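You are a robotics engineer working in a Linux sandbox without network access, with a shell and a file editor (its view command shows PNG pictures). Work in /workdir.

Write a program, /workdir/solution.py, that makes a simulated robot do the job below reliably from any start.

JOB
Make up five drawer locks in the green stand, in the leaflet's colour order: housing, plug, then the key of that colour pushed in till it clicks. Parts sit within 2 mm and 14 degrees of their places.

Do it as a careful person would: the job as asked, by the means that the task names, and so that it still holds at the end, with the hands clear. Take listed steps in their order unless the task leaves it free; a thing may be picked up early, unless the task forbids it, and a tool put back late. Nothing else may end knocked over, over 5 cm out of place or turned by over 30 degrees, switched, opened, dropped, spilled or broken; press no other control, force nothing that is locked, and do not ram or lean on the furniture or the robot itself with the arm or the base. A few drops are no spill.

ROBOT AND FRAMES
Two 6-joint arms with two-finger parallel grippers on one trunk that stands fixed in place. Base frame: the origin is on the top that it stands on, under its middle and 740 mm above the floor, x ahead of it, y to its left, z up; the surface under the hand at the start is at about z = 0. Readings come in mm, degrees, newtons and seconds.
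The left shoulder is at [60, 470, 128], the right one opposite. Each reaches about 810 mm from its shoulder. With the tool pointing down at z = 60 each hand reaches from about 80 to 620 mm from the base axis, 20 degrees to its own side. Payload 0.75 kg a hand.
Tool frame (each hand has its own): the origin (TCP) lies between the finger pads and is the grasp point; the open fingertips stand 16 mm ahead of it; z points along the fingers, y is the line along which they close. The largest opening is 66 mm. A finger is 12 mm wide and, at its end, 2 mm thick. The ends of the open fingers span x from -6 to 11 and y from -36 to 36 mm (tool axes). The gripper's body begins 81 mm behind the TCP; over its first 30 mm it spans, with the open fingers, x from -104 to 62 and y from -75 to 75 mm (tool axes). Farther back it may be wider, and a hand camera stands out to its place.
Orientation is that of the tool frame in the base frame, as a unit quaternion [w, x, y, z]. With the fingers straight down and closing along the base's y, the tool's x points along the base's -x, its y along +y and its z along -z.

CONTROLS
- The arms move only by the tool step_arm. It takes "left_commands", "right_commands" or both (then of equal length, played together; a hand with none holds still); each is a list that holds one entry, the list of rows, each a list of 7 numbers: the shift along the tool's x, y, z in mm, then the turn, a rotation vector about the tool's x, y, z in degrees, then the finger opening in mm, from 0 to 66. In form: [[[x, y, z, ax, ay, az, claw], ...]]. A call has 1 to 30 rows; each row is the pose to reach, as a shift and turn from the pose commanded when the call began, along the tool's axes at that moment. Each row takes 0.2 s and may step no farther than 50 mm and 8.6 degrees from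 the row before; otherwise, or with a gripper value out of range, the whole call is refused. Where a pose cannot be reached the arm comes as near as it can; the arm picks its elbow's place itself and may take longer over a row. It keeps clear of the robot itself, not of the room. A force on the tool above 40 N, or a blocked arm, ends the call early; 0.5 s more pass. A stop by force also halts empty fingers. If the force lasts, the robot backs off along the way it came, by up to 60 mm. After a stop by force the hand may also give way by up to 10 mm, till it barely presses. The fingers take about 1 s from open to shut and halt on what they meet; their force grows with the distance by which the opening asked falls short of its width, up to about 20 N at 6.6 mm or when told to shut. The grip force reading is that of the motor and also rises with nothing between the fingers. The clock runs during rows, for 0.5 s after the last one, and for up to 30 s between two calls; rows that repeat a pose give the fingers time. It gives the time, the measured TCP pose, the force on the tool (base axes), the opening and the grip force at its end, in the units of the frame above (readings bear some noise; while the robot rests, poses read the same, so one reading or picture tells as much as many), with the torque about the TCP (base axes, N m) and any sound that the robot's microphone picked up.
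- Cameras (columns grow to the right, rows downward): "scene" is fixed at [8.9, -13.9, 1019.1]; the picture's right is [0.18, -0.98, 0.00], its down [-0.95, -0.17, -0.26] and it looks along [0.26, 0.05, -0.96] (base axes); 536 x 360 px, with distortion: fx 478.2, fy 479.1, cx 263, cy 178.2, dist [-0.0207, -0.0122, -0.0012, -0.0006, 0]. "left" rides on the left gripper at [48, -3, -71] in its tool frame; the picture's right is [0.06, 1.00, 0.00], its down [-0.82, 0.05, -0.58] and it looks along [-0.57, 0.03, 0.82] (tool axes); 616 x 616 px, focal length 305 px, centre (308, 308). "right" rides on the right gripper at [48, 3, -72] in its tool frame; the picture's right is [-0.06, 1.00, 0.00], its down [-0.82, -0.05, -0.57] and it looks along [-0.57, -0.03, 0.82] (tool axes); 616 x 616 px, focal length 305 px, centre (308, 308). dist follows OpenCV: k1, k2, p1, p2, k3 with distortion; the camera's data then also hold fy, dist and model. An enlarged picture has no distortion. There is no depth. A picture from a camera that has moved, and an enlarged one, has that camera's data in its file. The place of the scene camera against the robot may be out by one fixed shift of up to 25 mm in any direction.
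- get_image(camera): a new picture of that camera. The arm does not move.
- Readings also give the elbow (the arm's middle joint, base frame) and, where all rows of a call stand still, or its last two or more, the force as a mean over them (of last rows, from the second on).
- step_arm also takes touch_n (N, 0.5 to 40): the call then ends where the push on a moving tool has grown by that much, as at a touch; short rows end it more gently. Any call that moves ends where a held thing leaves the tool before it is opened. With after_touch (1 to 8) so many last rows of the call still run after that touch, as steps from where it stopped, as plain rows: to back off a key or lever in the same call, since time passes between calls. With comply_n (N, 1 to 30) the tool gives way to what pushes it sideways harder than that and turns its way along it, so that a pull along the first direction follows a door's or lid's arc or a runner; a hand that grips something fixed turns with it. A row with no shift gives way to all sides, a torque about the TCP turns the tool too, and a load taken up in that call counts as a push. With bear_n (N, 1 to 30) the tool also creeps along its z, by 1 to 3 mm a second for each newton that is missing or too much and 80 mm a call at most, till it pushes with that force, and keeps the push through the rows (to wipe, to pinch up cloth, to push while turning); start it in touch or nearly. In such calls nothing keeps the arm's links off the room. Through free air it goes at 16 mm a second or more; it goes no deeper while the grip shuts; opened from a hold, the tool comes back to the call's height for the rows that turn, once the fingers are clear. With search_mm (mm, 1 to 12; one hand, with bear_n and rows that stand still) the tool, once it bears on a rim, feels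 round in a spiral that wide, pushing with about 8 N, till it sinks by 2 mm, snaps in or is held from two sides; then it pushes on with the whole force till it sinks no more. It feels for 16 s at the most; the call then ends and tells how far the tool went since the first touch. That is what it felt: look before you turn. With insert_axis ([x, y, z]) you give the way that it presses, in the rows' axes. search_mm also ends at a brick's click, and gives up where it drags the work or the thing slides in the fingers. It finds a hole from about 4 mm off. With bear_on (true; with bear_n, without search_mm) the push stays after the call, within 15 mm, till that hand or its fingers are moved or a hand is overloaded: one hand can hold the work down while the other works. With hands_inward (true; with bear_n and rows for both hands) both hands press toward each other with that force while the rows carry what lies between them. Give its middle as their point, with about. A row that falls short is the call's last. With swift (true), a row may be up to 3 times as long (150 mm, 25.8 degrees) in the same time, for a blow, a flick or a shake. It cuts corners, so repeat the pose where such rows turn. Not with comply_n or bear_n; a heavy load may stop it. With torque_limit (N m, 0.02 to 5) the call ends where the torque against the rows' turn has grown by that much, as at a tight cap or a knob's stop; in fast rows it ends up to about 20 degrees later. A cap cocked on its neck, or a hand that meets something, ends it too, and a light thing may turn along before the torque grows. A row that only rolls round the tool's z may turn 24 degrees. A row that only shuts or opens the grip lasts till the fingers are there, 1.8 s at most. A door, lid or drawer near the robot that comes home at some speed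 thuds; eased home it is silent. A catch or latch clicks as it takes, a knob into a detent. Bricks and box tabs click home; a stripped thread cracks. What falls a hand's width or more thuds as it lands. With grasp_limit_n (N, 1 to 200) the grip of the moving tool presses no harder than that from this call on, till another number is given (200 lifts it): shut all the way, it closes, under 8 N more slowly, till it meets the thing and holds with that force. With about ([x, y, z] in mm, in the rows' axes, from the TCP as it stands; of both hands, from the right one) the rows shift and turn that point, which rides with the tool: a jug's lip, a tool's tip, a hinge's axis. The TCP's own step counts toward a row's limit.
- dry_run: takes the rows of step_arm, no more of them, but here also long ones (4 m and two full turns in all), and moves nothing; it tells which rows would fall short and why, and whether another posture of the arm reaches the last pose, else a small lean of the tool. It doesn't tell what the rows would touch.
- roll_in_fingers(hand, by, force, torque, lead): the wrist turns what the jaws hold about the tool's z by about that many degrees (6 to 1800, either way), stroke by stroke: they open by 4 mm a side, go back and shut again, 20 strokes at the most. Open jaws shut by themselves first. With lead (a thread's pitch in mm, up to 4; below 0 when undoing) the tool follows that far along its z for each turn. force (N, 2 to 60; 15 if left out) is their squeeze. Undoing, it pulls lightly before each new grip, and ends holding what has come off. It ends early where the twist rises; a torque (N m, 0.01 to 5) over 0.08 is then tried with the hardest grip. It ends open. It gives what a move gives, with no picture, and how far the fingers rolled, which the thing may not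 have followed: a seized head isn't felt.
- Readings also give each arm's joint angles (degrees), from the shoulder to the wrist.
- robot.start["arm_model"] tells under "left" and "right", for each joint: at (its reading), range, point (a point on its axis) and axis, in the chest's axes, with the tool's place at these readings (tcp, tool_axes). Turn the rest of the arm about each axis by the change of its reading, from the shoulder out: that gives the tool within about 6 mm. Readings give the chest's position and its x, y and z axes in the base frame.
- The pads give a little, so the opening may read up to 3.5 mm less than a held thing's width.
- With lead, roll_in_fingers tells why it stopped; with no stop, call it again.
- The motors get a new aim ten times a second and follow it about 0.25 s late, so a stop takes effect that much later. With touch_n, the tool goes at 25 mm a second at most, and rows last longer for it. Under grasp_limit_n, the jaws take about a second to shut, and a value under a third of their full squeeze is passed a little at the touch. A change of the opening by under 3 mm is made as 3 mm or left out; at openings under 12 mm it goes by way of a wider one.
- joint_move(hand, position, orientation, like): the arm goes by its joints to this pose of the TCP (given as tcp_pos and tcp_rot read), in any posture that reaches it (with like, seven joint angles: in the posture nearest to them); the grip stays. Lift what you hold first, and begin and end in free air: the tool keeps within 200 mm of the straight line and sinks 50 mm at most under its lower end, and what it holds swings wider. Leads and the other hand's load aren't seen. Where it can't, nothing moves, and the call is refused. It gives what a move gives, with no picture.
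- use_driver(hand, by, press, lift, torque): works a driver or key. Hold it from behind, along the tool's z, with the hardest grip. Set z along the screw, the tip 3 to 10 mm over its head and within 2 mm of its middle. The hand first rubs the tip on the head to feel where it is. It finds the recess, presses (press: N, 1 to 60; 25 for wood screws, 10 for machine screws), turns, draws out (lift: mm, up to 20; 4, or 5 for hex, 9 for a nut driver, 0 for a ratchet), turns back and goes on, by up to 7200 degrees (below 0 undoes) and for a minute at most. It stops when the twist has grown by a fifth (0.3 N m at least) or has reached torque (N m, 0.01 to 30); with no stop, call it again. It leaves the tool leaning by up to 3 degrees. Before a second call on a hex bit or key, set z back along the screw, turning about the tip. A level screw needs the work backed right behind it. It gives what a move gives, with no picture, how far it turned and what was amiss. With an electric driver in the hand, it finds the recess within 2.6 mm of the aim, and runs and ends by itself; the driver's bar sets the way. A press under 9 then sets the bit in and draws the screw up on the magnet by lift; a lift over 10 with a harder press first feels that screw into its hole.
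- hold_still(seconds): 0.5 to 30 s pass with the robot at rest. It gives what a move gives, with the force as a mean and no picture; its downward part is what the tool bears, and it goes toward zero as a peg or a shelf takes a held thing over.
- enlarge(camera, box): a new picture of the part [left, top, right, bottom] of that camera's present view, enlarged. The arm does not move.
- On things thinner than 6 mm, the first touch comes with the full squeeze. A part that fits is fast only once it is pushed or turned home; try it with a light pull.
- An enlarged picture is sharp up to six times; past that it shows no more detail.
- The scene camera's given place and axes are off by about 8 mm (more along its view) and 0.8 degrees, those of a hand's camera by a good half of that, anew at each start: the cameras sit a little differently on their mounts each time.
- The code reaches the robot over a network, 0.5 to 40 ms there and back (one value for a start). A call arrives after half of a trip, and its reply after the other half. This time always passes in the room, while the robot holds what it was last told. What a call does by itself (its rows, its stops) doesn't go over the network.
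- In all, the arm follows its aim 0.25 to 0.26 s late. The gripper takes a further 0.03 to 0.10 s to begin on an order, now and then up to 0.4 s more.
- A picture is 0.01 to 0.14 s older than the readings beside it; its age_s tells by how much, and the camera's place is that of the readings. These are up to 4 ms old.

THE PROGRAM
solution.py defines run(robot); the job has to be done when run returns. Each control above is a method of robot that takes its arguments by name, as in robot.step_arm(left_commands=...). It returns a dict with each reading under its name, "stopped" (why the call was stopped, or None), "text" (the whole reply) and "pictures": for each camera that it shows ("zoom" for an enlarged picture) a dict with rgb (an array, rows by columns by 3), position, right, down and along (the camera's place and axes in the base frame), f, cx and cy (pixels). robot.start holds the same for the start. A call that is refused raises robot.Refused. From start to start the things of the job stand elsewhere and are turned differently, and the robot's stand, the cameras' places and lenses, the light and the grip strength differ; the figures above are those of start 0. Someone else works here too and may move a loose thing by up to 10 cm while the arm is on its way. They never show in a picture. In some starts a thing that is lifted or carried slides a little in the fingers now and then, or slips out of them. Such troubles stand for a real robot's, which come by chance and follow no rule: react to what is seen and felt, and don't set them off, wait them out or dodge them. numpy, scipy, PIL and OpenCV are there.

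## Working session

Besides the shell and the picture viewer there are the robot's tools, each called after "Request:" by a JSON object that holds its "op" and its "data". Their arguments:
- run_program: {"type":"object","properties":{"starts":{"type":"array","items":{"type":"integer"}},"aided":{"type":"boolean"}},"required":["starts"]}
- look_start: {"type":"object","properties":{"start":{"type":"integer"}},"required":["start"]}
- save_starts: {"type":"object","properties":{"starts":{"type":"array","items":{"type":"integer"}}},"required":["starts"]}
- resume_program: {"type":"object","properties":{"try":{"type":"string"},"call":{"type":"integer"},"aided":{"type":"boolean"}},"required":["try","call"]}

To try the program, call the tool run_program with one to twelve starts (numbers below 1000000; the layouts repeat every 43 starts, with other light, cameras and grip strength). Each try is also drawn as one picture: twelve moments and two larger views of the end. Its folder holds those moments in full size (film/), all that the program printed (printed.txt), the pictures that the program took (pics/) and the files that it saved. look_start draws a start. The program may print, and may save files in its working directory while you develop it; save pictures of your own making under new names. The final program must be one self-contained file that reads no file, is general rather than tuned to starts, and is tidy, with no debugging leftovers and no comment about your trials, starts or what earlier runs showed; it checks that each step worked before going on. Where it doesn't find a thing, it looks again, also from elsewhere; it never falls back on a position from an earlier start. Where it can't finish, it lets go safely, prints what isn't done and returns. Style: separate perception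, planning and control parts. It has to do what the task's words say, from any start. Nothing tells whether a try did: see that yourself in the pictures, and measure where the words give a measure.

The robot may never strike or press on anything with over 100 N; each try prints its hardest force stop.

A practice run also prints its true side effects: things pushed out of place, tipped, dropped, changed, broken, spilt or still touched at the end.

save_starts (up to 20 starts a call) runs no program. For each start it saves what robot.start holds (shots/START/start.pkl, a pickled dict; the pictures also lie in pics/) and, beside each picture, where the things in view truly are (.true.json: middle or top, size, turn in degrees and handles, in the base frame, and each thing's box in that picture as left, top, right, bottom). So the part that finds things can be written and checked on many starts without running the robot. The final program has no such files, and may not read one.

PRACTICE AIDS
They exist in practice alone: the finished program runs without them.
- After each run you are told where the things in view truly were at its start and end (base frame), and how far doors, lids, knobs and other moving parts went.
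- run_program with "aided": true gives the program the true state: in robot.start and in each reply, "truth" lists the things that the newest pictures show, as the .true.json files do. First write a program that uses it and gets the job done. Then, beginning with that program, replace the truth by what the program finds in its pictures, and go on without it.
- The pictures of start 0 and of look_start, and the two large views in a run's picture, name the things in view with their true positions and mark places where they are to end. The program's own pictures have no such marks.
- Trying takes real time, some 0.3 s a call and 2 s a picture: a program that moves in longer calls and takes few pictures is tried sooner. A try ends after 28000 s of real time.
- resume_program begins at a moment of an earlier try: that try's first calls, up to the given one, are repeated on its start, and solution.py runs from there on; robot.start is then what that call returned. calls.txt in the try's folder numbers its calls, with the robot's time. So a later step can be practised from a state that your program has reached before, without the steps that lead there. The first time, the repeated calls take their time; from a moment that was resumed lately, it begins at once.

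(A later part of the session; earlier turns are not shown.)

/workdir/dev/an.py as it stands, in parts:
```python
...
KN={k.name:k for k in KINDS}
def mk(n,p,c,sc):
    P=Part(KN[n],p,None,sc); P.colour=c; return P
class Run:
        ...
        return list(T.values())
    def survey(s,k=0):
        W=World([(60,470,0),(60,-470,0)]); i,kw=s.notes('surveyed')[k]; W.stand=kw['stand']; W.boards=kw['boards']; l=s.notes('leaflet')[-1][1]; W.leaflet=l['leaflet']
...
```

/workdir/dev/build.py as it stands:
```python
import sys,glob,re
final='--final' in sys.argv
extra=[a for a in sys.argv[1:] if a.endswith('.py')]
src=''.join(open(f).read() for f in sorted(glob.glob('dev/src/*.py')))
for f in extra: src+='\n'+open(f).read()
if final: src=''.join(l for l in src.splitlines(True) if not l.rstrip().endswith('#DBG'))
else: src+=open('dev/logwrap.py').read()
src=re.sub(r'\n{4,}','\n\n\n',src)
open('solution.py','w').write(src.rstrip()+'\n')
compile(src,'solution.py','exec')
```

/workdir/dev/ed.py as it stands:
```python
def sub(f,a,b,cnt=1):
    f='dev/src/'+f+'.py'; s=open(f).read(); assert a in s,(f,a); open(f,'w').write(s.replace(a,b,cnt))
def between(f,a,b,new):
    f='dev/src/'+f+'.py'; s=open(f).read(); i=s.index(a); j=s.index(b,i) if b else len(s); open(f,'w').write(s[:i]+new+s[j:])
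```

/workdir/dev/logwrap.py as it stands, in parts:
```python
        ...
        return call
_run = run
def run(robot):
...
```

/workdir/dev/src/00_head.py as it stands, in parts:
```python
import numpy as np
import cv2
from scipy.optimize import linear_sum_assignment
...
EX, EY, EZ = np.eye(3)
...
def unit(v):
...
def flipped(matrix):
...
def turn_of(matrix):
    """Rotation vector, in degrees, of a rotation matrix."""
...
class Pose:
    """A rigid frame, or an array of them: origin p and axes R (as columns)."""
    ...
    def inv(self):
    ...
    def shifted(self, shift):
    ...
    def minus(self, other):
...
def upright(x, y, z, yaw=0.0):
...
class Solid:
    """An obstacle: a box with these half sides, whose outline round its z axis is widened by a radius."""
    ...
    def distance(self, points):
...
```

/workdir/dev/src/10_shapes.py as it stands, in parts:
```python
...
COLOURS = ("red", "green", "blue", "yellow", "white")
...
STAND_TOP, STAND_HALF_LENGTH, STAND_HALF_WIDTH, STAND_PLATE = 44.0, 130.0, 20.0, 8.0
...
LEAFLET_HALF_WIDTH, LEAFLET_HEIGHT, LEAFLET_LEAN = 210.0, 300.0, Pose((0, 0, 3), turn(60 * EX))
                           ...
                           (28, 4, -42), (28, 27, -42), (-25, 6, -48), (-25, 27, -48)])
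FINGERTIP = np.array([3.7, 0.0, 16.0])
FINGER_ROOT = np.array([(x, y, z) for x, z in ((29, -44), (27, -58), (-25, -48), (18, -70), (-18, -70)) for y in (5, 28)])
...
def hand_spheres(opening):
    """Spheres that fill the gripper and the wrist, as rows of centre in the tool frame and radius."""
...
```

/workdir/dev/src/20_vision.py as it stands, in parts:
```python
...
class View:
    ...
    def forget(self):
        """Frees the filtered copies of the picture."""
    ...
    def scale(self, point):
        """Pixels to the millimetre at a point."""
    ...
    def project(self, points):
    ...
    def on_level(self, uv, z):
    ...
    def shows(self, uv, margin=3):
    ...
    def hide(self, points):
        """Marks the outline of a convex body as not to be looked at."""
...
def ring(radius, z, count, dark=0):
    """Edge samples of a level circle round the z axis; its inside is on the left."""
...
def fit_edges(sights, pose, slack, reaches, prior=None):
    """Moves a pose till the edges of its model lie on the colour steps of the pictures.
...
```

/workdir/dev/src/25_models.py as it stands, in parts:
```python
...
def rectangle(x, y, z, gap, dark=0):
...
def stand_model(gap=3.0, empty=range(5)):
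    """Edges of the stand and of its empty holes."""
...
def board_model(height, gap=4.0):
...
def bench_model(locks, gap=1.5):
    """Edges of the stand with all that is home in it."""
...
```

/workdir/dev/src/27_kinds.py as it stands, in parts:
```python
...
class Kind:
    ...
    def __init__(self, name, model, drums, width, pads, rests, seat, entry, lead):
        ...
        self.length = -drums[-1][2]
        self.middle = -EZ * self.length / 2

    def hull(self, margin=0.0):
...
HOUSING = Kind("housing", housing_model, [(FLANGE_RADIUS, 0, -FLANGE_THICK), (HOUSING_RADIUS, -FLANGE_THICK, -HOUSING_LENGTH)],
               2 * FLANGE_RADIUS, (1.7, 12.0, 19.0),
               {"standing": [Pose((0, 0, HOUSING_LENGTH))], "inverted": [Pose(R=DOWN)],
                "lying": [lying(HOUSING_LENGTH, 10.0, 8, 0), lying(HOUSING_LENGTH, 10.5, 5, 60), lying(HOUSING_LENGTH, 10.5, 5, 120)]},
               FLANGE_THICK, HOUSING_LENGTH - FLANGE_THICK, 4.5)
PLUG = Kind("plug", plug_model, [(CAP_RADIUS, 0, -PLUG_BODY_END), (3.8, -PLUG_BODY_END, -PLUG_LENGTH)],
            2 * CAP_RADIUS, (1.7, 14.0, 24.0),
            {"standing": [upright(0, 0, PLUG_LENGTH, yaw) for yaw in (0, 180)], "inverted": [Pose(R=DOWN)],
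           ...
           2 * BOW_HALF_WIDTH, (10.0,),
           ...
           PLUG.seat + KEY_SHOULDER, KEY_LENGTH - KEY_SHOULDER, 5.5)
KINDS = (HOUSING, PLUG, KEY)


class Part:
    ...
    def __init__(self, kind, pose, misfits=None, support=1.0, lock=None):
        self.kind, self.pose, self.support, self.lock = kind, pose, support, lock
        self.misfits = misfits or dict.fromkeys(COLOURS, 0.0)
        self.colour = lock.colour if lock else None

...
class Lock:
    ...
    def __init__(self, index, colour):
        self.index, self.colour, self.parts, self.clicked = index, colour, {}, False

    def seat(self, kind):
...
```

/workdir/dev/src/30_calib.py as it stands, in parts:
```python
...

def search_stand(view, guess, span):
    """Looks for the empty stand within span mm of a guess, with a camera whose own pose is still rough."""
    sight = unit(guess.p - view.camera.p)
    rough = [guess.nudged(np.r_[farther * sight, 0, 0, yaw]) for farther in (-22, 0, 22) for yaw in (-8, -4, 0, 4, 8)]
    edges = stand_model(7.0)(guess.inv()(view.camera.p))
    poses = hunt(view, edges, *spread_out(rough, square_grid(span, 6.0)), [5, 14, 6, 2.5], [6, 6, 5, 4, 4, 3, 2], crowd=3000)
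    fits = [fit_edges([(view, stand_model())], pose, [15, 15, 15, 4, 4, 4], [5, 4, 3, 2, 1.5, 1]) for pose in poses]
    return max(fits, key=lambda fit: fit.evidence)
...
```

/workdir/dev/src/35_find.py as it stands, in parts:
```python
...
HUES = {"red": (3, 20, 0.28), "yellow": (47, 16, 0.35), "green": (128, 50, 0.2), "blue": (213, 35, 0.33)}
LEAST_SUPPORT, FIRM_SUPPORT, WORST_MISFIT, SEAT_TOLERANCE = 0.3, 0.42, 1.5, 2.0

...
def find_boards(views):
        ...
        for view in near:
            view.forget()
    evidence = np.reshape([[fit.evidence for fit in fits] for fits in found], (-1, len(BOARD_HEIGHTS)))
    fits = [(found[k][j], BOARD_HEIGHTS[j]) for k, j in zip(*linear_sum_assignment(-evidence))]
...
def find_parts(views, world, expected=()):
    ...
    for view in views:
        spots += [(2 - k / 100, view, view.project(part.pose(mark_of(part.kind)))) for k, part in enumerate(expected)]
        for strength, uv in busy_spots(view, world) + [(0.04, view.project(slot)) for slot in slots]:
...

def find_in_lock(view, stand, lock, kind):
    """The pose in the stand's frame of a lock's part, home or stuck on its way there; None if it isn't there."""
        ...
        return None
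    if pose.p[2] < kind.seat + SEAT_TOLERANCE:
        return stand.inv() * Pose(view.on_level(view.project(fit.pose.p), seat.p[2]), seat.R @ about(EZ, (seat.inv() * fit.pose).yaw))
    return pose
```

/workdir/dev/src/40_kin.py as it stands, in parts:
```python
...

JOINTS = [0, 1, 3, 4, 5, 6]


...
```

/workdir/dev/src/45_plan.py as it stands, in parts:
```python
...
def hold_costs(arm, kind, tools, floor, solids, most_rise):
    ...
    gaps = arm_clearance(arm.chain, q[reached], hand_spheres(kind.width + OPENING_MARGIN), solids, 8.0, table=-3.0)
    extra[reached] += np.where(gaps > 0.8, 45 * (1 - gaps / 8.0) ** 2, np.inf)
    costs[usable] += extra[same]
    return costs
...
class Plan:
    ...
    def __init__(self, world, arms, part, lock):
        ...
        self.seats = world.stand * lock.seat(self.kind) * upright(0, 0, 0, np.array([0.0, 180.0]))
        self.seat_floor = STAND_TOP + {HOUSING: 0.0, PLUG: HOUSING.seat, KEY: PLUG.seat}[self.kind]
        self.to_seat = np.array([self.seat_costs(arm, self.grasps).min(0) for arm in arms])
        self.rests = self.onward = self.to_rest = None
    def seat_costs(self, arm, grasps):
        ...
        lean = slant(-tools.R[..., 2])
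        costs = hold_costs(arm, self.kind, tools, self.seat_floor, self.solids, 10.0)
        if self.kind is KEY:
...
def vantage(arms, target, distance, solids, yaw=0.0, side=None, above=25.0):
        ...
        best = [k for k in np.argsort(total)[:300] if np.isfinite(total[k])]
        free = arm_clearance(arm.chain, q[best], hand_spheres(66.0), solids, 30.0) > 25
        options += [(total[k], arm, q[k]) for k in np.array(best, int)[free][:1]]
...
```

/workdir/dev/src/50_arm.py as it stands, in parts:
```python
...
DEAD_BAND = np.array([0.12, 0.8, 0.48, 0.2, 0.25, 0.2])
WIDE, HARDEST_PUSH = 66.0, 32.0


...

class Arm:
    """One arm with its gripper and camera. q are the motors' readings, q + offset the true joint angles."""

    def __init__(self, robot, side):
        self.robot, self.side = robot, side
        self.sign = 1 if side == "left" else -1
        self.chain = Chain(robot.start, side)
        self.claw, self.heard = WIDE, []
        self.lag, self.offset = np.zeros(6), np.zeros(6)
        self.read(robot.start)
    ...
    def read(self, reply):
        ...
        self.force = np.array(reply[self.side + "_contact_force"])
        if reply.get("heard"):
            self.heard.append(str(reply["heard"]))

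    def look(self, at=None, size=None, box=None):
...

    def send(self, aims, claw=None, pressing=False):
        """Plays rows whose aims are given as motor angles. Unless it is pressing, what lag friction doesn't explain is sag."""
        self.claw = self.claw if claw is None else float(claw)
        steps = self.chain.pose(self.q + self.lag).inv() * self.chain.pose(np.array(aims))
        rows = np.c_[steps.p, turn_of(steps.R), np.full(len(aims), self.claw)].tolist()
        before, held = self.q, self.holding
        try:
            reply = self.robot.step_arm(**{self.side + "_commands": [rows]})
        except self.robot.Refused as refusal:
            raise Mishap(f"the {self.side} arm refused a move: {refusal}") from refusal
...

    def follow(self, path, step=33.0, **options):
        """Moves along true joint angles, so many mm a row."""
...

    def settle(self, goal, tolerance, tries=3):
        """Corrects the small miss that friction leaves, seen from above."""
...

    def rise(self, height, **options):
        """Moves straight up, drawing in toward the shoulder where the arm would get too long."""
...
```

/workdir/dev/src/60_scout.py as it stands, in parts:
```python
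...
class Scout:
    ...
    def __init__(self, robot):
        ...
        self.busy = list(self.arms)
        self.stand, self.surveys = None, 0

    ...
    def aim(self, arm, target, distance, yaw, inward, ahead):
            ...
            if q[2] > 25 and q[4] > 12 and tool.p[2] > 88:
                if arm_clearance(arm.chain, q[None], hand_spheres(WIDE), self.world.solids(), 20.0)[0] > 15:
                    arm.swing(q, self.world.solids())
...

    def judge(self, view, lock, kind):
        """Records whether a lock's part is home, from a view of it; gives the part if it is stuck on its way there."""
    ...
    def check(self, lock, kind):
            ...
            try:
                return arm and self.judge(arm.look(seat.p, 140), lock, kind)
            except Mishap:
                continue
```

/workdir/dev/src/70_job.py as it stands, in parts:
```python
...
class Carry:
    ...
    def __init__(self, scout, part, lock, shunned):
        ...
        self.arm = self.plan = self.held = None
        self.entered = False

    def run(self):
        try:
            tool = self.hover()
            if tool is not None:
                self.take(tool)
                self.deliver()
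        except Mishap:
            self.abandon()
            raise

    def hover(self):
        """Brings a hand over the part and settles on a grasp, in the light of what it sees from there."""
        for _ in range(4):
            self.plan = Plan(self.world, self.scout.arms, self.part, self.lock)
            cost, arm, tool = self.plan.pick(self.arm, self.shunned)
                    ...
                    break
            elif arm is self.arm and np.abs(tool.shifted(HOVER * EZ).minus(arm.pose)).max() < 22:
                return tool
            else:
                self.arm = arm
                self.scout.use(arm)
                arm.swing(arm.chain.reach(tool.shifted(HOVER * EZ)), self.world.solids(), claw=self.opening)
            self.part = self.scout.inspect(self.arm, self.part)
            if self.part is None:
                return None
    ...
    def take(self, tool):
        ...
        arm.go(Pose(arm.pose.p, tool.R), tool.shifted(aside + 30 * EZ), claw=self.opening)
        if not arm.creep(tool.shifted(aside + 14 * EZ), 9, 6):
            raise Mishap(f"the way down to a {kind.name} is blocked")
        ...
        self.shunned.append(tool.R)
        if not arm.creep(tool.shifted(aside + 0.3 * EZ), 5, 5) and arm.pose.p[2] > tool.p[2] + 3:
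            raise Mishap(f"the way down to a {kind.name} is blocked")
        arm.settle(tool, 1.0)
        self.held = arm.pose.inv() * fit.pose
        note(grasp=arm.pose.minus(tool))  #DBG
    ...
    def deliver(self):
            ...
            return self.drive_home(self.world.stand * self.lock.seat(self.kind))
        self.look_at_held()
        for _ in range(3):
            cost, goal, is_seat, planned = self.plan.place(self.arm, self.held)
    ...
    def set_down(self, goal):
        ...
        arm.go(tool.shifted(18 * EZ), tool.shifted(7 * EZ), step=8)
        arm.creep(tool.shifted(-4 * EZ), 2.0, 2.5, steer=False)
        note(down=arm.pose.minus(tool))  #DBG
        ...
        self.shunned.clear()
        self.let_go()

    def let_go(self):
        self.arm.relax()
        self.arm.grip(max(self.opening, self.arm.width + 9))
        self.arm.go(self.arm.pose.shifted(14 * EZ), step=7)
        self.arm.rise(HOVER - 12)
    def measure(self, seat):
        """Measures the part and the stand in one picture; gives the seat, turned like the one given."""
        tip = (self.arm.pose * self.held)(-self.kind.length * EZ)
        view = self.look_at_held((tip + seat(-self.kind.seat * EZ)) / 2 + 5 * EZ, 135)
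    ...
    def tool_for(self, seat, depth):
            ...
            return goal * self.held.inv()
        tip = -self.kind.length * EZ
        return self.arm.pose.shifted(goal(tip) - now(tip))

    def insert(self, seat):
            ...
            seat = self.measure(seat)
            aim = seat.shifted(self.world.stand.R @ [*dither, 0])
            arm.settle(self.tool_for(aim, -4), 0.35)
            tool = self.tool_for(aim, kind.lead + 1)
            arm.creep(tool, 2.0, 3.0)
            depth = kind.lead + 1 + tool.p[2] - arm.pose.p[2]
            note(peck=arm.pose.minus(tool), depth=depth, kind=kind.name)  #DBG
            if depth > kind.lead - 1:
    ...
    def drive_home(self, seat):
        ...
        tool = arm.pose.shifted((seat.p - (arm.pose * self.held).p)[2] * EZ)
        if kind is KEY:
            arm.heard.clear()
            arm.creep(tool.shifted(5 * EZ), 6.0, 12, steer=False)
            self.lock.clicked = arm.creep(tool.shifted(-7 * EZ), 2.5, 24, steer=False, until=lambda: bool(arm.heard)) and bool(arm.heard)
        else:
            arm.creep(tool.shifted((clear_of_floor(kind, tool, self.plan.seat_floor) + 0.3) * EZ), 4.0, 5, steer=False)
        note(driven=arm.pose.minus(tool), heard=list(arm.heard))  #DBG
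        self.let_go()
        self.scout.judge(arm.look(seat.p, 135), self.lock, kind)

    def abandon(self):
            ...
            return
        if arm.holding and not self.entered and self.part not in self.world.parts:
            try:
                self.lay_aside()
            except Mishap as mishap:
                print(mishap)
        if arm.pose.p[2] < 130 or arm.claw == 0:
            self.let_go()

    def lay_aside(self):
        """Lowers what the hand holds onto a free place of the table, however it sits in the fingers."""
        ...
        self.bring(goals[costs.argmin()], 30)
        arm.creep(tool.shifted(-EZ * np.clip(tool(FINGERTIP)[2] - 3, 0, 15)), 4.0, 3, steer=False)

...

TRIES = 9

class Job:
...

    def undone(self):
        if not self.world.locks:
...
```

```bash
cd /workdir; export OMP_NUM_THREADS=1 OPENBLAS_NUM_THREADS=1; cp -r dev/src dev/src_019; cat > /tmp/e1.py <<'E'
import sys; sys.path.insert(0,'dev')
from ed import *
# ---- arm
sub('50_arm','''WIDE, HARDEST_PUSH = 66.0, 32.0
''','''HARDEST_PUSH = 32.0
''')
sub('10_shapes','''FINGERTIP = np.array([3.7, 0.0, 16.0])''','''FINGERTIP, WIDE = np.array([3.7, 0.0, 16.0]), 66.0''')
sub('45_plan','hand_spheres(66.0)','hand_spheres(WIDE)')
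sub('50_arm','''        self.claw, self.heard = WIDE, []
''','''        self.claw, self.clicked = WIDE, False
        self.berth = Solid(Pose(self.chain.points[0] * [1, 1, 0]), (0, 0, 88), 106)
''')
sub('50_arm','''q are the motors' readings, q + offset the true joint angles."""''','''q are the motors' readings, q + offset the true joint angles.

    berth is the room round its base from which the robot keeps the hand out.
    """''')
sub('50_arm','''        if reply.get("heard"):
            self.heard.append(str(reply["heard"]))
''','''        self.clicked |= any(sound in str(reply.get("heard")) for sound in ("snap", "click"))
''')
sub('50_arm','''    def send(self, aims, claw=None, pressing=False):
        """Plays rows whose aims are given as motor angles. Unless it is pressing, what lag friction doesn't explain is sag."""
        self.claw = self.claw if claw is None else float(claw)
        steps = self.chain.pose(self.q + self.lag).inv() * self.chain.pose(np.array(aims))
        rows = np.c_[steps.p, turn_of(steps.R), np.full(len(aims), self.claw)].tolist()
        before, held = self.q, self.holding
        try:
            reply = self.robot.step_arm(**{self.side + "_commands": [rows]})
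''','''    def commands(self, aims):
        """The rows for some aims, which are given as motor angles."""
        steps = self.chain.pose(self.q + self.lag).inv() * self.chain.pose(np.array(aims))
        return {self.side + "_commands": [np.c_[steps.p, turn_of(steps.R), np.full(len(aims), self.claw)].tolist()]}

    def reaches(self, goal):
        """Whether the robot lets the tool go straight to a pose near by."""
        q = self.chain.solve(goal, self.q + self.offset)
        return q is not None and "short" not in self.robot.dry_run(**self.commands([q - self.offset]))["text"]

    def send(self, aims, claw=None, pressing=False):
        """Plays rows. Unless it is pressing, what lag friction doesn't explain is taken for sag."""
        self.claw = self.claw if claw is None else float(min(claw, WIDE))
        before, held = self.q, self.holding
        try:
            reply = self.robot.step_arm(**self.commands(aims))
''')
between('50_arm','    def follow(','    def go(','''    def follow(self, path, step=33.0, claw=None, pressing=False):
        """Moves along true joint angles, so many mm a row, with each aim ahead by what friction will take."""
        tools = self.chain.pose(path)
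        turns = np.linalg.norm(turn_of(tools.R[1:] @ flipped(tools.R[:-1])), axis=1)
        rows = np.r_[0, np.maximum(np.linalg.norm(np.diff(tools.p, axis=0), axis=1) / step, turns / 6.0).cumsum()]
        at = np.linspace(0, rows[-1], max(2, int(np.ceil(rows[-1])) + 1))
        path = np.stack([np.interp(at, rows, joint) for joint in np.transpose(path)], 1)
        for first in range(0, len(path) - 1, 28):
            lag, aims = self.lag if pressing else np.clip(self.lag, -2.5 * DEAD_BAND, 2.5 * DEAD_BAND), []
            piece = path[first:first + 29]
            for a, b in zip(piece, piece[1:]):
                way = np.sign(b - a) * (np.abs(b - a) > 0.02)
                lag = lag + way * np.maximum(0.85 * DEAD_BAND - way * lag, 0)
                aims.append(b - self.offset + lag)
            self.send(aims + aims[-1:], claw, pressing)

''')
between('50_arm','    def settle(','    def rise(','''    def miss(self, goal, tip):
        """The level shift that would bring a point of the tool over its place in a pose."""
        return (goal(tip) - self.pose(tip)) * [1, 1, 0]

    def steer(self, goal, tip, drop=0.0, pressing=False):
        """Brings a point of the tool over its place while it sinks; a small miss is left to the wrist, which sticks least."""
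        here, miss, now = self.pose, self.miss(goal, tip), self.q + self.offset
        q = self.chain.solve(here.shifted(-drop * EZ), now)
        if q is None or np.linalg.norm(miss) > 3 or np.abs(goal.minus(here)[3:]).max() > 2:
            return self.go(goal.shifted((here.p[2] - drop - goal.p[2]) * EZ), pressing=pressing)
        if np.linalg.norm(miss) > 0.15:
            tool, axes, points = self.chain.links(q)
            jac = np.c_[np.radians(np.cross(axes, tool(tip) - points))[:, :2], axes[:, 2]][3:].T
            q[3:] += np.linalg.solve(jac.T @ jac + 0.05 * np.eye(3), jac.T @ miss)
        self.follow(np.array([now, q]), pressing=pressing)

    def settle(self, goal, tolerance, tip=FINGERTIP):
        for _ in range(3):
            if np.linalg.norm(self.miss(goal, tip)) > tolerance:
                self.steer(goal, tip)
                note(settle=-self.miss(goal, tip))  #DBG

    def creep(self, goal, step, limit, tip=None, until=lambda: False):
        """Sinks step by step to the height of a pose, straight down or steering a point of the tool to its place.

        Tells whether it got there; it stops where it makes no headway though its push has grown by the limit in N.
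        """
        free, short = None, 0.0
        for _ in range(60):
            here = self.pose
            gap = here.p[2] - goal.p[2]
            if gap < 0.5 or until():
                return True
            drop = min(step, max(gap, 1.0))
            self.steer(*((here, FINGERTIP) if tip is None else (goal, tip)), drop, pressing=True)
            headway = here.p[2] - self.pose.p[2]
            short += drop - headway
            note(creep=np.r_[-self.miss(goal, FINGERTIP if tip is None else tip)[:2], self.pose.p[2] - goal.p[2]], force=self.force, short=short, free=free)  #DBG
            if free is None or headway > 0.6 * drop:
                free, short = self.force[2], 0.0
            if short > 3.5 and self.force[2] - free > limit or short > 2 * limit + 2 or np.linalg.norm(self.force) > HARDEST_PUSH:
                break
        return until()

''')
# ---- plan
sub('45_plan','''    extra[reached] += np.where(gaps > 0.8, 45 * (1 - gaps / 8.0) ** 2, np.inf)
''','''    extra[reached] += np.where(gaps > -2, 45 * (1 - gaps / 8.0) ** 2 + 80 * np.maximum(0.8 - gaps, 0), np.inf)
    folded = np.isfinite(extra) & (q[:, 2] > 125)
    gaps = arm_clearance(arm.chain, q[folded] - arm.offset, hand_spheres(WIDE), [arm.berth], 20.0, table=-50.0)
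    extra[folded] += np.where(gaps > -12, 40 * (1 - gaps / 20.0) ** 2, np.inf)
''')
sub('45_plan','''        self.seat_floor = STAND_TOP + {HOUSING: 0.0, PLUG: HOUSING.seat, KEY: PLUG.seat}[self.kind]
''','')
sub('45_plan','hold_costs(arm, self.kind, tools, self.seat_floor, self.solids, 10.0)','hold_costs(arm, self.kind, tools, self.kind.rim(self.seats[0]), self.solids, 10.0)')
# ---- kinds
sub('27_kinds','''        self.middle = -EZ * self.length / 2
''','''        self.middle, self.tip = -EZ * self.length / 2, -EZ * self.length

    def rim(self, seat):
        """The height of the opening that takes the part."""
        return seat.p[2] - self.length + self.entry
''')
sub('27_kinds','''        self.misfits = misfits or dict.fromkeys(COLOURS, 0.0)
''','''        self.misfits = misfits or {colour: 9.0 * (colour != lock.colour) for colour in COLOURS}
''')
sub('27_kinds','''        self.index, self.colour, self.parts, self.clicked = index, colour, {}, False
''','''        self.index, self.colour, self.parts = index, colour, {}
        self.clicked, self.pushes = False, 0

    def holds(self, kind, pose):
        """Whether a part that is seen at a pose is home; a key must have clicked, or have been pushed hard time and again."""
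        return pose.p[2] < kind.seat + SEAT_TOLERANCE and (kind is not KEY or self.clicked or self.pushes > 2)
''')
sub('27_kinds','KINDS = (HOUSING, PLUG, KEY)\n','KINDS = (HOUSING, PLUG, KEY)\nSEAT_TOLERANCE = 2.0\n')
sub('35_find','LEAST_SUPPORT, FIRM_SUPPORT, WORST_MISFIT, SEAT_TOLERANCE = 0.3, 0.42, 1.5, 2.0','LEAST_SUPPORT, FIRM_SUPPORT, WORST_MISFIT = 0.3, 0.42, 1.5')
sub('35_find','''    if pose.p[2] < kind.seat + SEAT_TOLERANCE:
        return stand.inv()''','''    if pose.p[2] < kind.seat + SEAT_TOLERANCE:
        return stand.inv()''')
between('35_find','        spots += [(2 - k / 100','        view.forget()\n    fitted','''        marks = [(2 - k / 100, view.project(part.pose(mark_of(part.kind)))) for k, part in enumerate(expected)]
        for strength, uv in marks + busy_spots(view, world) + [(0.04, view.project(slot)) for slot in slots]:
            point = view.on_level(uv, 20)
            off_table = min(solid.distance(point[None])[0] for solid in world.furniture()) < 0 or not -40 < point[0] < 620 or abs(point[1]) > 640
            if not off_table:
                whole = view.shows(uv + 17 * view.scale(point) * ring(1, 0, 12)[:, :2]).mean()
                spots.append((strength * whole ** 3 * unit(view.camera.p - point)[2], view, uv))
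''')
sub('35_find','''def find_in_lock(''','''def levelled(view, pose, height, near):
    """A flat top's fitted pose, slid along the line of sight near a point to the height that it must have."""
    point = pose(pose.inv()(near) * [1, 1, 0])
    return upright(*(pose.p + view.on_level(view.project(point), height) - point)[:2], height, pose.yaw)


def find_in_lock(''')
sub('30_calib','''def search_stand(view, guess, span):
    """Looks for the empty stand within span mm of a guess, with a camera whose own pose is still rough."""''','''def search_stand(view, guess, span, empty=range(5)):
    """Looks for the stand within span mm of a guess, with a camera whose own pose may still be rough."""''')
sub('30_calib','edges = stand_model(7.0)(','edges = stand_model(7.0, empty)(')
sub('30_calib','fits = [fit_edges([(view, stand_model())], pose, [15','fits = [fit_edges([(view, stand_model(3.0, empty))], pose, [15')
# ---- scout
sub('60_scout','self.stand, self.surveys = None, 0','self.stand, self.stand_lost, self.surveys = None, False, 0')
between('60_scout','    def survey(','    def judge(','''    def scan(self, places, yaw):
        """Enlarged pictures of the table round some places."""
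        views, sheet = [], rectangle(LEAFLET_HALF_WIDTH + 4, LEAFLET_HEIGHT / 2, 0, 30)[:, :3] + EY * (LEAFLET_HEIGHT / 2 - 3)
        self.world.stand = self.stand
        for x, y in places:
            arm = self.view_from((x, y, 15), 290, yaw=yaw)
            for box in SURVEY_TILES if arm else ():
                views.append(arm.look(box=box))
                note(tile=len(views))  #DBG
                views[-1].hide(self.world.leaflet(sheet))
        return views

    def take_stock(self, views):
        """Brings the loose parts up to date from some views; one that they should show and don't is doubted."""
        world = self.world
        found = find_parts(views, world, [part for part in world.parts if not part.lock])
        unseen = [part for part in world.parts if part.lock or not any(clash(part, new) for new in found)]
        for part in unseen:
            if not part.lock and any(view.shows(view.project(part.middle), 50) for view in views):
                part.support *= 0.5
        world.parts = sort_out(found + unseen, world)
        note(surveyed=[(p.kind.name, p.colour, p.pose, p.support, 100) for p in world.parts], boards=world.boards, stand=world.stand)  #DBG

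    def survey(self):
        """Looks over the whole table for the boards and the loose parts, each time from other places."""
        shift, yaw = [((0, 0), 0), ((60, 90), 25), ((-50, -90), -25)][self.surveys % 3]
        self.surveys += 1
        columns = (370, 30, -310) if self.arms[0] in self.busy else (-310, 30, 370)
        views = self.scan([(x + shift[0], y + shift[1]) for k, y in enumerate(columns) for x in (135, 285, 435)[::(-1) ** k]], yaw)
        boards = find_boards(views)
        self.world.boards = boards + [old for old in self.world.boards if not any(new.p[2] == old.p[2] for new in boards)]
        self.take_stock(views)

    def look_round(self, point):
        """Looks for the loose parts within a hand's width of a point."""
        self.take_stock(self.scan([(point[0] + shift, point[1]) for shift in (-75, 0, 75)], 0))

    def see_stand(self, view):
        """The stand's pose as a close view tells it."""
        stand = refit(view, bench_model(self.world.locks), self.stand, 2.5)
        if stand is None:
            self.stand_lost = True
            raise Mishap("the stand isn't clear to see")
        return stand

    def find_stand_again(self):
        for side in (EX, -EX):
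            arm = self.view_from(self.stand.p, 290, side=0.3 * side - EZ)
            view = arm and arm.look()
            fit = arm and search_stand(view, self.stand, 110, [lock.index for lock in self.world.locks if not lock.parts])
            if fit and fit.score > 0.5 and fit.count > 120:
                self.stand = self.world.stand = levelled(view, fit.pose, STAND_TOP, fit.pose.p)
                self.stand_lost = False
                return
        raise Mishap("the stand isn't found")

    def inspect(self, arm, part):
        """Brings the world up to date round a part that a hand hovers over; gives the part as it is now seen."""
        world, view = self.world, arm.look(part.middle, 125)
        if part.lock:
            return self.judge(view, part.lock, part.kind)

        def refitted(pose, model, slack, solid):
            seen = solid.distance(part.middle[None])[0] < 45 and refit(view, model, pose, slack)
            return levelled(view, seen, pose.p[2], part.middle) if seen else pose

        supports = world.supports()
        world.boards = [refitted(board, board_model(board.p[2], 2.0), 4.0, solid) for board, solid in zip(world.boards, supports)]
        world.stand = refitted(self.stand, bench_model(world.locks), 2.5, supports[-1])
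        others = [other for other in world.parts if other is not part]
        found = find_parts([view], world, [part] + [other for other in others if np.linalg.norm(other.middle - part.middle) < 70])
        world.parts = sort_out(found + [other for other in others if not any(clash(other, new) for new in found)], world, found)
        same = [new for new in found if new in world.parts and new.kind is part.kind and (new.kind is HOUSING or new.colour == part.colour)]
        note(inspected=part.pose, found=[(p.kind.name, p.colour, p.pose, p.support) for p in found])  #DBG
        if not same:
            raise Mishap(f"a {part.kind.name} is no longer where it was seen")
        return min(same, key=lambda new: np.linalg.norm(new.middle - part.middle))

''')
sub('60_scout','''        if pose.p[2] < kind.seat + SEAT_TOLERANCE:
            lock.parts[kind] = pose
            return None
        self.world.stand = stand
        self.world.parts.append(Part(kind, stand * pose, lock=lock))''','''        if lock.holds(kind, pose):
            lock.parts[kind] = pose
            return None
        self.world.stand = levelled(view, stand, STAND_TOP, stand(pose.p))
        self.world.parts.append(Part(kind, self.world.stand * pose, lock=lock))''')
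# ---- job
sub('70_job','''        self.entered = False

    def run(self):
        try:
            tool = self.hover()
            if tool is not None:
                self.take(tool)
                self.deliver()
        except Mishap:
            self.abandon()
            raise
''','''        self.entered, self.whereabouts = False, part.middle

    def run(self):
        try:
            tool = self.hover()
            if tool is not None:
                self.take(tool)
                self.deliver()
        except SETBACKS:
            self.abandon()
            raise
''')
sub('70_job','''        for _ in range(4):
            self.plan = Plan(''','''        for _ in range(6):
            self.plan = Plan(''')
sub('70_job','''arm.pose)).max() < 22:
                return tool
''','''arm.pose)).max() < 22:
                if arm.reaches(tool.shifted(-2 * EZ)):
                    return tool
                note(barred=tool)  #DBG
                arm.berth = Solid(arm.berth.pose, arm.berth.half + 3 * EZ, arm.berth.radius + 5)
                self.shunned.append(tool.R)
                continue
''')
sub('70_job','arm.creep(tool.shifted(aside + 14 * EZ), 9, 6)','arm.creep(tool.shifted(aside + 14 * EZ), 8, 6, FINGERTIP)')
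sub('70_job','''        if not arm.creep(tool.shifted(aside + 0.3 * EZ), 5, 5) and''','''        arm.settle(tool.shifted(aside), 1.5)
        if not arm.creep(tool.shifted(aside + 0.3 * EZ), 4, 5, FINGERTIP) and''')
sub('70_job','''        arm.settle(tool, 1.0)
''','''        arm.relax()
        arm.settle(tool, 0.9)
''')
sub('70_job','''        self.look_at_held()
        for _ in range(3):''','''        with suppress(Mishap):
            self.look_at_held()
        for _ in range(3):''')
sub('00_head','import numpy as np\n','from contextlib import suppress\n\nimport numpy as np\n')
sub('70_job','arm.creep(tool.shifted(-4 * EZ), 2.0, 2.5, steer=False)','arm.creep(tool.shifted(-4 * EZ), 2.0, 2.5)')
sub('70_job','''        self.arm.grip(max(self.opening, self.arm.width + 9))
''','''        if self.arm.claw == 0:
            self.arm.grip(max(self.opening, self.arm.width + OPENING_MARGIN))
''')
sub('70_job','tip = (self.arm.pose * self.held)(-self.kind.length * EZ)','tip = (self.arm.pose * self.held)(self.kind.tip)')
sub('70_job','''        tip = -self.kind.length * EZ
        return self.arm.pose.shifted(goal(tip) - now(tip))''','''        return self.arm.pose.shifted(goal(self.kind.tip) - now(self.kind.tip))''')
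sub('70_job','''            aim = seat.shifted(self.world.stand.R @ [*dither, 0])
            arm.settle(self.tool_for(aim, -4), 0.35)
            tool = self.tool_for(aim, kind.lead + 1)
            arm.creep(tool, 2.0, 3.0)
''','''            tool, tip = self.tool_for(seat.shifted(self.world.stand.R @ [*dither, 0]), kind.lead + 1), self.held(kind.tip)
            arm.settle(tool, 0.3, tip)
            arm.creep(tool, 2.0, 6.0 if kind is KEY else 3.0, tip)
''')
sub('70_job',"note(peck=arm.pose.minus(tool), depth","note(peck=-arm.miss(tool, tip), depth")
between('70_job','''        if kind is KEY:
            arm.heard.clear()''','        self.let_go()\n        self.scout.judge','''        if kind is KEY:
            arm.clicked = False
            arm.creep(tool.shifted(5 * EZ), 6.0, 12, until=lambda: arm.clicked)
            arm.creep(tool.shifted(-7 * EZ), 2.5, 24, until=lambda: arm.clicked)
            self.lock.clicked, self.lock.pushes = self.lock.clicked or arm.clicked, self.lock.pushes + 1
        else:
            arm.creep(tool.shifted((clear_of_floor(kind, tool, kind.rim(seat)) + 0.3) * EZ), 4.0, 5)
        note(driven=arm.pose.minus(tool))  #DBG
''')
between('70_job','''        if arm.holding and not self.entered''','    def lay_aside','''        if arm.holding and not self.entered and self.part not in self.world.parts:
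            with suppress(*SETBACKS):
                self.lay_aside()
        self.whereabouts = self.part.middle if self.held is None else arm.pose.p
        if arm.pose.p[2] < 130 or arm.claw == 0:
            self.let_go()

''')
sub('70_job','4.0, 3, steer=False)','4.0, 3)')
sub('50_arm','''class Arm:''','''SETBACKS = (Mishap, ValueError, cv2.error)


class Arm:''')
between('70_job','TRIES = 9','    def undone','''TRIES, MOST_SETBACKS, MOST_SURVEYS = 8, 40, 10


class Job:
    def __init__(self, robot):
        self.scout = Scout(robot)
        self.world = self.scout.world
        self.setbacks, self.troubles = 0, []

    def work(self):
        for step in (self.scout.calibrate, self.scout.study_leaflet, self.scout.survey):
            if not any(self.attempt(step) for _ in range(3)):
                return
        for _ in range(2):
            for stage, kind in enumerate(KINDS):
                for lock in self.world.locks:
                    if len(lock.parts) == stage:
                        self.fit(kind, lock)

    def attempt(self, step, *arguments):
        """Tells whether a step went through."""
        try:
            step(*arguments)
        except SETBACKS as setback:
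            self.setbacks += 1
            print(setback)
            note(mishap=str(setback))  #DBG
            isinstance(setback, Mishap) or __import__("traceback").print_exc()  #DBG
            return False
        return True

    def choose(self, kind, lock):
        """The part for a lock: the one stuck in it, else the one of its colour, or the housing that has given least trouble."""
        def liking(part):
            troubles = sum(np.linalg.norm(part.middle - place) < 15 for place in self.troubles)
            return bool(part.lock), part.support > FIRM_SUPPORT, -troubles, part.middle[1]

        return max((part for part in self.world.parts if part.kind is kind and part.lock in (None, lock)
                    and (kind is HOUSING or part.colour == lock.colour)), key=liking, default=None)

    def fit(self, kind, lock):
        """Gets one part home, by as many trips as that takes."""
        shunned, part = [], None
        for _ in range(TRIES):
            if kind in lock.parts or self.setbacks > MOST_SETBACKS:
                return
            part = part if part in self.world.parts else self.choose(kind, lock)
            if part is not None:
                carry = Carry(self.scout, part, lock, shunned)
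                part = carry.part if self.attempt(carry.run) else self.recover(carry)
            elif self.scout.surveys < MOST_SURVEYS:
                self.attempt(self.scout.survey)

    def recover(self, carry):
        """Looks at how things stand after a trip that went wrong."""
        scout, lock = self.scout, carry.lock
        self.troubles.append(carry.part.middle)
        if scout.stand_lost:
            self.attempt(scout.find_stand_again)
        if carry.part.lock or np.linalg.norm((carry.whereabouts - scout.stand(lock.seat(carry.kind).p))[:2]) < 60:
            self.attempt(scout.check, lock, carry.kind)
        if carry.kind not in lock.parts and not any(part.lock is lock for part in self.world.parts):
            self.attempt(scout.look_round, carry.whereabouts)

''')
sub('60_scout','''            try:
                return arm and self.judge(arm.look(seat.p, 140), lock, kind)
            except Mishap:
                continue''','''            with suppress(Mishap):
                return arm and self.judge(arm.look(seat.p, 140), lock, kind)''')
E
python3 /tmp/e1.py && sed -i 's/^_run = run$/MOST_SETBACKS, MOST_SURVEYS = 10, 4\n_run = run/' dev/logwrap.py && python3 dev/build.py && cat dev/t20.py; sed -i 's/def mk(n,p,c,sc):/def mk(n,p,c,sc):/; s/P=Part(KN\[n\],p,None,sc)/P=Part(KN[n],p,dict.fromkeys(COLOURS,0.),sc)/' dev/an.py; head -30 dev/tools.py
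```

```text
from tools import *
import pickle,time
class FA:
    def __init__(s,st,side):
        s.side=side; s.chain=Chain(st,side); s.pose=s.chain.tool
        s.eye=Eye(s.chain.tool.inv()*View(st['pictures'][side]).camera)
def truth_all(s):
    T={}
    for k in (s,s+43):
        for f in glob.glob('shots/%d/pics/*.true.json'%k):
            d=json.load(open(f)); d=d if isinstance(d,list) else [v for v in d.values() if isinstance(v,list)][0]
            for t in d: T[t['name'],tuple(np.round(np.array(t.get('centre',t.get('middle')))/5))]=t
    return list(T.values())
ORDER=['green','blue','white','red','yellow']
def world_of(s,arms,flip=0):
    W=World([a.chain.points[0] for a in arms]); sx,sy=pickle.load(open('dev/stands.pkl','rb'))[s][0][:2]
    W.stand=upright(sx,sy,44,-90); W.locks=[Lock(k,c) for k,c in enumerate(ORDER)]
    for t in truth_all(s):
        n=t['name']; c=t['centre']
        if n=='leaflet': W.leaflet=upright(*c[:2],0,t['yaw'])*Pose((0,-96.5,0))*LEAFLET_LEAN
        elif 'holder' in n or 'board' in n: W.boards.append(upright(*c[:2],t['size'][2],t['yaw']))
        elif 'carton' not in n:
            kind=HOUSING if 'housing' in n else PLUG if 'plug' in n else KEY
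            pose=upright(*c[:2],t['foot_top_z'][1],t['yaw']) if t['tilt']<20 else upright(*c[:2],0,t['yaw']+flip)*kind.rests['lying'][0]
            W.parts.append(Part(kind,pose,n.split('-')[0].split()[0]))
    if W.leaflet is None: W.leaflet=upright(520,-100,0,-90)*LEAFLET_LEAN
    return W
def sim(s,flip=0):
    st=pickle.load(open('shots/%d/start.pkl'%s,'rb')); arms=[FA(st,'left'),FA(st,'right')]; W=world_of(s,arms,flip); out=''
    for kind in KINDS:
        for lock in W.locks:
            c=[p for p in W.parts if p.kind is kind and (kind is HOUSING or p.colour==lock.colour)]
            out+=' '
            if c:
                part=max(c,key=lambda p:p.pose.p[1])
                for k in range(4):
                    P=Plan(W,arms,part,lock); cost,arm,tool=P.pick()
                    if not np.isfinite(cost): out+='XXX'; break
                    c2,goal,seat,held=P.place(arm,tool.inv()*part.pose)
                    out+='%s%s%d'%('' if part.standing else '_',arm.side[0],slant(-tool.R[:,2])+.5)+('(%d)'%cost if cost>75 and k==0 else '')
                    if seat: break
                    part.pose=goal; out+='>'
                W.parts.remove(part)
            else: out+='?'
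            lock.parts[kind]=lock.seat(kind)
        out+=' |'
    return out
if __name__=='__main__':
    for s in eval(sys.argv[1]):
        t=time.time(); print(s,sim(s,int(sys.argv[2]) if len(sys.argv)>2 else 0),'%.0fs'%(time.time()-t),flush=True)
import sys,glob,json,os; sys.path.insert(0,'/workdir/dev')
import lg
from mont import mont
for _f in sorted(glob.glob('/workdir/dev/src/*.py')): exec(compile(open(_f).read(),_f,'exec'))
from scipy.optimize import least_squares
NOTES=[]
def note(**kw): NOTES.append(kw)
np.set_printoptions(suppress=True,precision=2,linewidth=170)
def vw(p): return View(lg.rgb(p))
def ldv(f):
    p=json.load(open(f[:-4]+'.json')); p['file']=f; return vw(p)
def draw(view,edges,im=None,col=(0,255,255),sc=1,gain=1.0):
    if im is None: im=cv2.resize(np.clip(view.rgb[:,:,::-1]*gain,0,255).astype(np.uint8),None,fx=sc,fy=sc,interpolation=cv2.INTER_CUBIC)
    if len(edges):
        uv=view.project(edges[:,:3])
        for p,ok in zip(uv,view.shows(uv)):
            if ok: cv2.circle(im,tuple(((p*sc-0.5)*16).astype(int)),14,col,-1,cv2.LINE_AA,4)
    return im
def shape_fit(items,model,par,free,reaches,slack=None,verbose=True):
    """items: list of dict(views=[(view,extra)],pose); model(par,eye,extra)->(edges,keepmask). Joint fit of poses and shape."""
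    par=dict(par)
    for reach in reaches:
        n=len(free); H=np.eye(n)*1e-2; g=np.zeros(n); blocks=[]; tot=[]
        for it in items:
            pose=it['pose']; rows=[]
            for view,ex in it['views']:
                eye=pose.inv()(view.camera.p); e0,keep=model(par,eye,ex); e=placed(e0,pose)
                uv,nr=image_edges(view,e); keep=keep&view.shows(uv)
                if keep.sum()<3: continue
                e,uv,nr=e[keep],uv[keep],nr[keep]
```

```bash
cd /workdir; export OMP_NUM_THREADS=1 OPENBLAS_NUM_THREADS=1; python3 - <<'E'
import sys; sys.path.insert(0,'dev')
from ed import *
sub('70_job','''                arm.berth = Solid(arm.berth.pose, arm.berth.half + 3 * EZ, arm.berth.radius + 5)
''','''                arm.widen_berth()
''')
sub('50_arm','''    def send(self''','''    def widen_berth(self):
        if self.q[2] > FOLDED:
            self.berth = Solid(self.berth.pose, self.berth.half + 3 * EZ, self.berth.radius + 5)

    def send(self''')
sub('45_plan','(q[:, 2] > 125)','(q[:, 2] > FOLDED)')
sub('40_kin','JOINTS = [0, 1, 3, 4, 5, 6]\n','''# The readings that belong to true joints, and the elbow angle past which a hand is near its own base.
JOINTS, FOLDED = [0, 1, 3, 4, 5, 6], 125.0
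''')
s=open('dev/t20.py').read()
s=s.replace("s.pose=s.chain.tool\n","s.pose=s.chain.tool; s.offset=np.zeros(6); s.berth=Solid(Pose(s.chain.points[0]*[1,1,0]),(0,0,88),106)\n")
s=s.replace("W.parts.append(Part(kind,pose,n.split('-')[0].split()[0]))","W.parts.append(Part(kind,pose,dict.fromkeys(COLOURS,0.))); W.parts[-1].colour=n.split('-')[0].split()[0]")
open('dev/t20.py','w').write(s)
E
python3 dev/build.py; (python3 dev/t20.py "[1,4,5,6,13,15,17]" > /tmp/a.txt &  python3 dev/t20.py "[20,26,30,31,10,22,27]" > /tmp/b.txt; wait); cat /tmp/a.txt /tmp/b.txt
```

```text
1  l0 l20 l0 l0 l10 | l0 l0 l0 l0 l10 | r20 r10 r0 r0 r0 | 4s
4  l0 l0 l0 l0 r0 | l20 r0 _l23(354)>_r38>r0 r0 r0 | r0 r0 r0 r0 r0 | 8s
5  l0 l20(78) l0 l0 _l40(115)>r0 | l0 l0 r20 r0 r0 | r0 r0 r0 r0 r0 | 6s
6  l0 _l40(118)>l0 l0 l0 r0 | l0 l0 _l47(167)>r0 l10 l0 | r20 r10 r0 r0 r0 | 7s
13  l0 l0 l0 r10 r0 | l0 l10 r10 l10 l20 | r10 ? ? r0 ? | 3s
15  l20(75) l0 r0 l20 r0 | l0 l0 l10 r0 l28(75) | r0 r0 r0 r0 r0 | 4s
17  l0 _l47(141) r0 r10 r28(81) | l0 l0 l10 r0 _l47(203)>r0 | r0 r20 r0 r0 r0 | 9s
20  l0 l0 l0 r0 r0 | l10 l0 l0 l0 l0 | r28 r20 r10 r0 r0 | 2s
26  l0 _l42(164)>r0 r0 r0 r0 | l0 l0 r10 r20 l0(88)>r0 | r10 r20 r28 r0 r20 | 7s
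30  l0 l0 l0 l10 r0 | l0 _l23(434)>_l38>l0 l0 l10 r20 | r10 r0 r0 r0 r0 | 9s
31  l0 l10 l0 l0 l10 | _l37(285)>_l45>l0 l0 _l38(130)>r0 l0 l10 | r20 r20 r0 r0 r0 | 11s
10  l0 l0 l0 l0 l0 | l0 l0 l0 l10(95) l0 | l35 r28 r10 r0 r0 | 2s
22  l0 l0 l0 l0 l0 | l10 l0 l0 l0 l28(115) | r35 r20 r10 r0 r0 | 3s
27  l10 l0 l0 r0 r0 | l0 l0 l0 l10 r20 | r10 r0 r0 r0 r0 | 4s
```

Request:
{"op": "run_program", "data": {"starts": [1,4], "aided": true}}

```text
start 1: the program ran to its end; ended at 913 s after 727 calls; force stops 0; side effects: none; picture: runs/021_start1/film.png
truly, at the start (base frame, mm): drawer lock housing middle [166.0, 370.0, 12.0], turned -110.0 degrees; green-capped plug middle [257.0, 207.0, 17.0], turned 139.0 degrees; drawer lock housing middle [433.0, 393.0, 12.0], turned 178.0 degrees; blue-capped plug middle [406.0, 447.0, 17.0], turned 125.0 degrees; drawer lock housing middle [181.0, 200.0, 12.0], turned 69.0 degrees; white-capped plug middle [405.0, 36.0, 17.0], turned 73.0 degrees; drawer lock housing middle [214.0, 333.0, 12.0], turned -54.0 degrees; red-capped plug middle [219.0, 186.0, 17.0], turned 65.0 degrees; drawer lock housing middle [396.0, 352.0, 12.0], turned 45.0 degrees; yellow-capped plug middle [212.0, 145.0, 17.0], turned -169.0 degrees; green key middle [191.0, -245.0, 31.0], turned -125.0 degrees; blue key middle [129.0, -334.0, 31.0], turned -125.0 degrees; white key middle [170.0, -275.0, 31.0], turned -125.0 degrees; red key middle [211.0, -215.0, 31.0], turned -125.0 degrees; yellow key middle [150.0, -304.0, 31.0], turned -125.0 degrees; sealed carton middle [620.0, -446.0, 98.0], turned -91.0 degrees
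truly, at the end (base frame, mm): drawer lock housing middle [265.0, 70.0, 35.0], turned -89.0 degrees; green-capped plug middle [265.0, 120.0, 34.0], turned -91.0 degrees; drawer lock housing middle [265.0, 120.0, 35.0], turned -90.0 degrees; drawer lock housing middle [265.0, -80.0, 35.0], turned 90.0 degrees; white-capped plug middle [265.0, 20.0, 34.0], turned 91.0 degrees; drawer lock housing middle [265.0, -30.0, 35.0], turned -90.0 degrees; red-capped plug middle [265.0, -30.0, 34.0], turned 93.0 degrees; drawer lock housing middle [265.0, 20.0, 35.0], turned 90.0 degrees; yellow-capped plug middle [265.0, -80.0, 34.0], turned -89.0 degrees; green key middle [266.0, 120.0, 50.0], turned 89.0 degrees; blue key middle [265.0, 70.0, 50.0], turned 90.0 degrees; white key middle [266.0, 20.0, 50.0], turned -90.0 degrees; red key middle [265.0, -30.0, 51.0], turned -85.0 degrees; yellow key middle [266.0, -80.0, 50.0], turned -90.0 degrees; shell board middle [252.0, 312.0, 6.0], turned -100.0 degrees; plug holder middle [335.0, 310.0, 12.0], turned -90.0 degrees
the right arm was stopped: stopped in row 4 (right hand): the held thing left the tool; the commanded pose is now the measured one
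All five locks are made up.

start 4: the program ran to its end; ended at 832 s after 677 calls; force stops 0; side effects: none; picture: runs/021_start4/film.png
truly, at the start (base frame, mm): drawer lock housing middle [347.0, 112.0, 12.0], turned -178.0 degrees; green-capped plug middle [121.0, 358.0, 17.0], turned 9.0 degrees; drawer lock housing middle [203.0, 206.0, 24.0], turned 128.0 degrees; blue-capped plug middle [112.0, 57.0, 17.0], turned 166.0 degrees; drawer lock housing middle [335.0, 337.0, 12.0], turned 12.0 degrees; white-capped plug middle [189.0, 410.0, 7.0], turned 78.0 degrees; drawer lock housing middle [149.0, 54.0, 12.0], turned -43.0 degrees; red-capped plug middle [116.0, -10.0, 17.0], turned -165.0 degrees; drawer lock housing middle [172.0, 132.0, 12.0], turned -179.0 degrees; yellow-capped plug middle [365.0, 3.0, 17.0], turned 8.0 degrees; green key middle [149.0, -215.0, 31.0], turned -72.0 degrees; blue key middle [183.0, -318.0, 31.0], turned -72.0 degrees; white key middle [160.0, -249.0, 31.0], turned -72.0 degrees; red key middle [137.0, -181.0, 31.0], turned -72.0 degrees; yellow key middle [171.0, -283.0, 31.0], turned -72.0 degrees; leaflet middle [507.0, -104.0, 133.0], turned -96.0 degrees
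truly, at the end (base frame, mm): drawer lock housing middle [215.0, -80.0, 35.0], turned 89.0 degrees; green-capped plug middle [215.0, 70.0, 34.0], turned 89.0 degrees; drawer lock housing middle [215.0, 20.0, 35.0], turned -90.0 degrees; blue-capped plug middle [215.0, 20.0, 34.0], turned 92.0 degrees; drawer lock housing middle [215.0, 70.0, 35.0], turned -90.0 degrees; white-capped plug middle [215.0, -30.0, 34.0], turned -91.0 degrees; drawer lock housing middle [215.0, -130.0, 35.0], turned -90.0 degrees; red-capped plug middle [216.0, -80.0, 34.0], turned 89.0 degrees; drawer lock housing middle [215.0, -30.0, 35.0], turned -89.0 degrees; yellow-capped plug middle [214.0, -130.0, 34.0], turned -89.0 degrees; green key middle [216.0, 70.0, 50.0], turned -91.0 degrees; blue key middle [216.0, 20.0, 50.0], turned -88.0 degrees; white key middle [215.0, -30.0, 51.0], turned -91.0 degrees; red key middle [216.0, -80.0, 51.0], turned -91.0 degrees; yellow key middle [214.0, -130.0, 51.0], turned -89.0 degrees; shell board middle [206.0, 275.0, 6.0], turned -102.0 degrees
a plug is no longer where it was seen
All five locks are made up.
```

```bash
cd /workdir; ls runs | tail -3
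```

```text
020_start0
021_start1
021_start4
```

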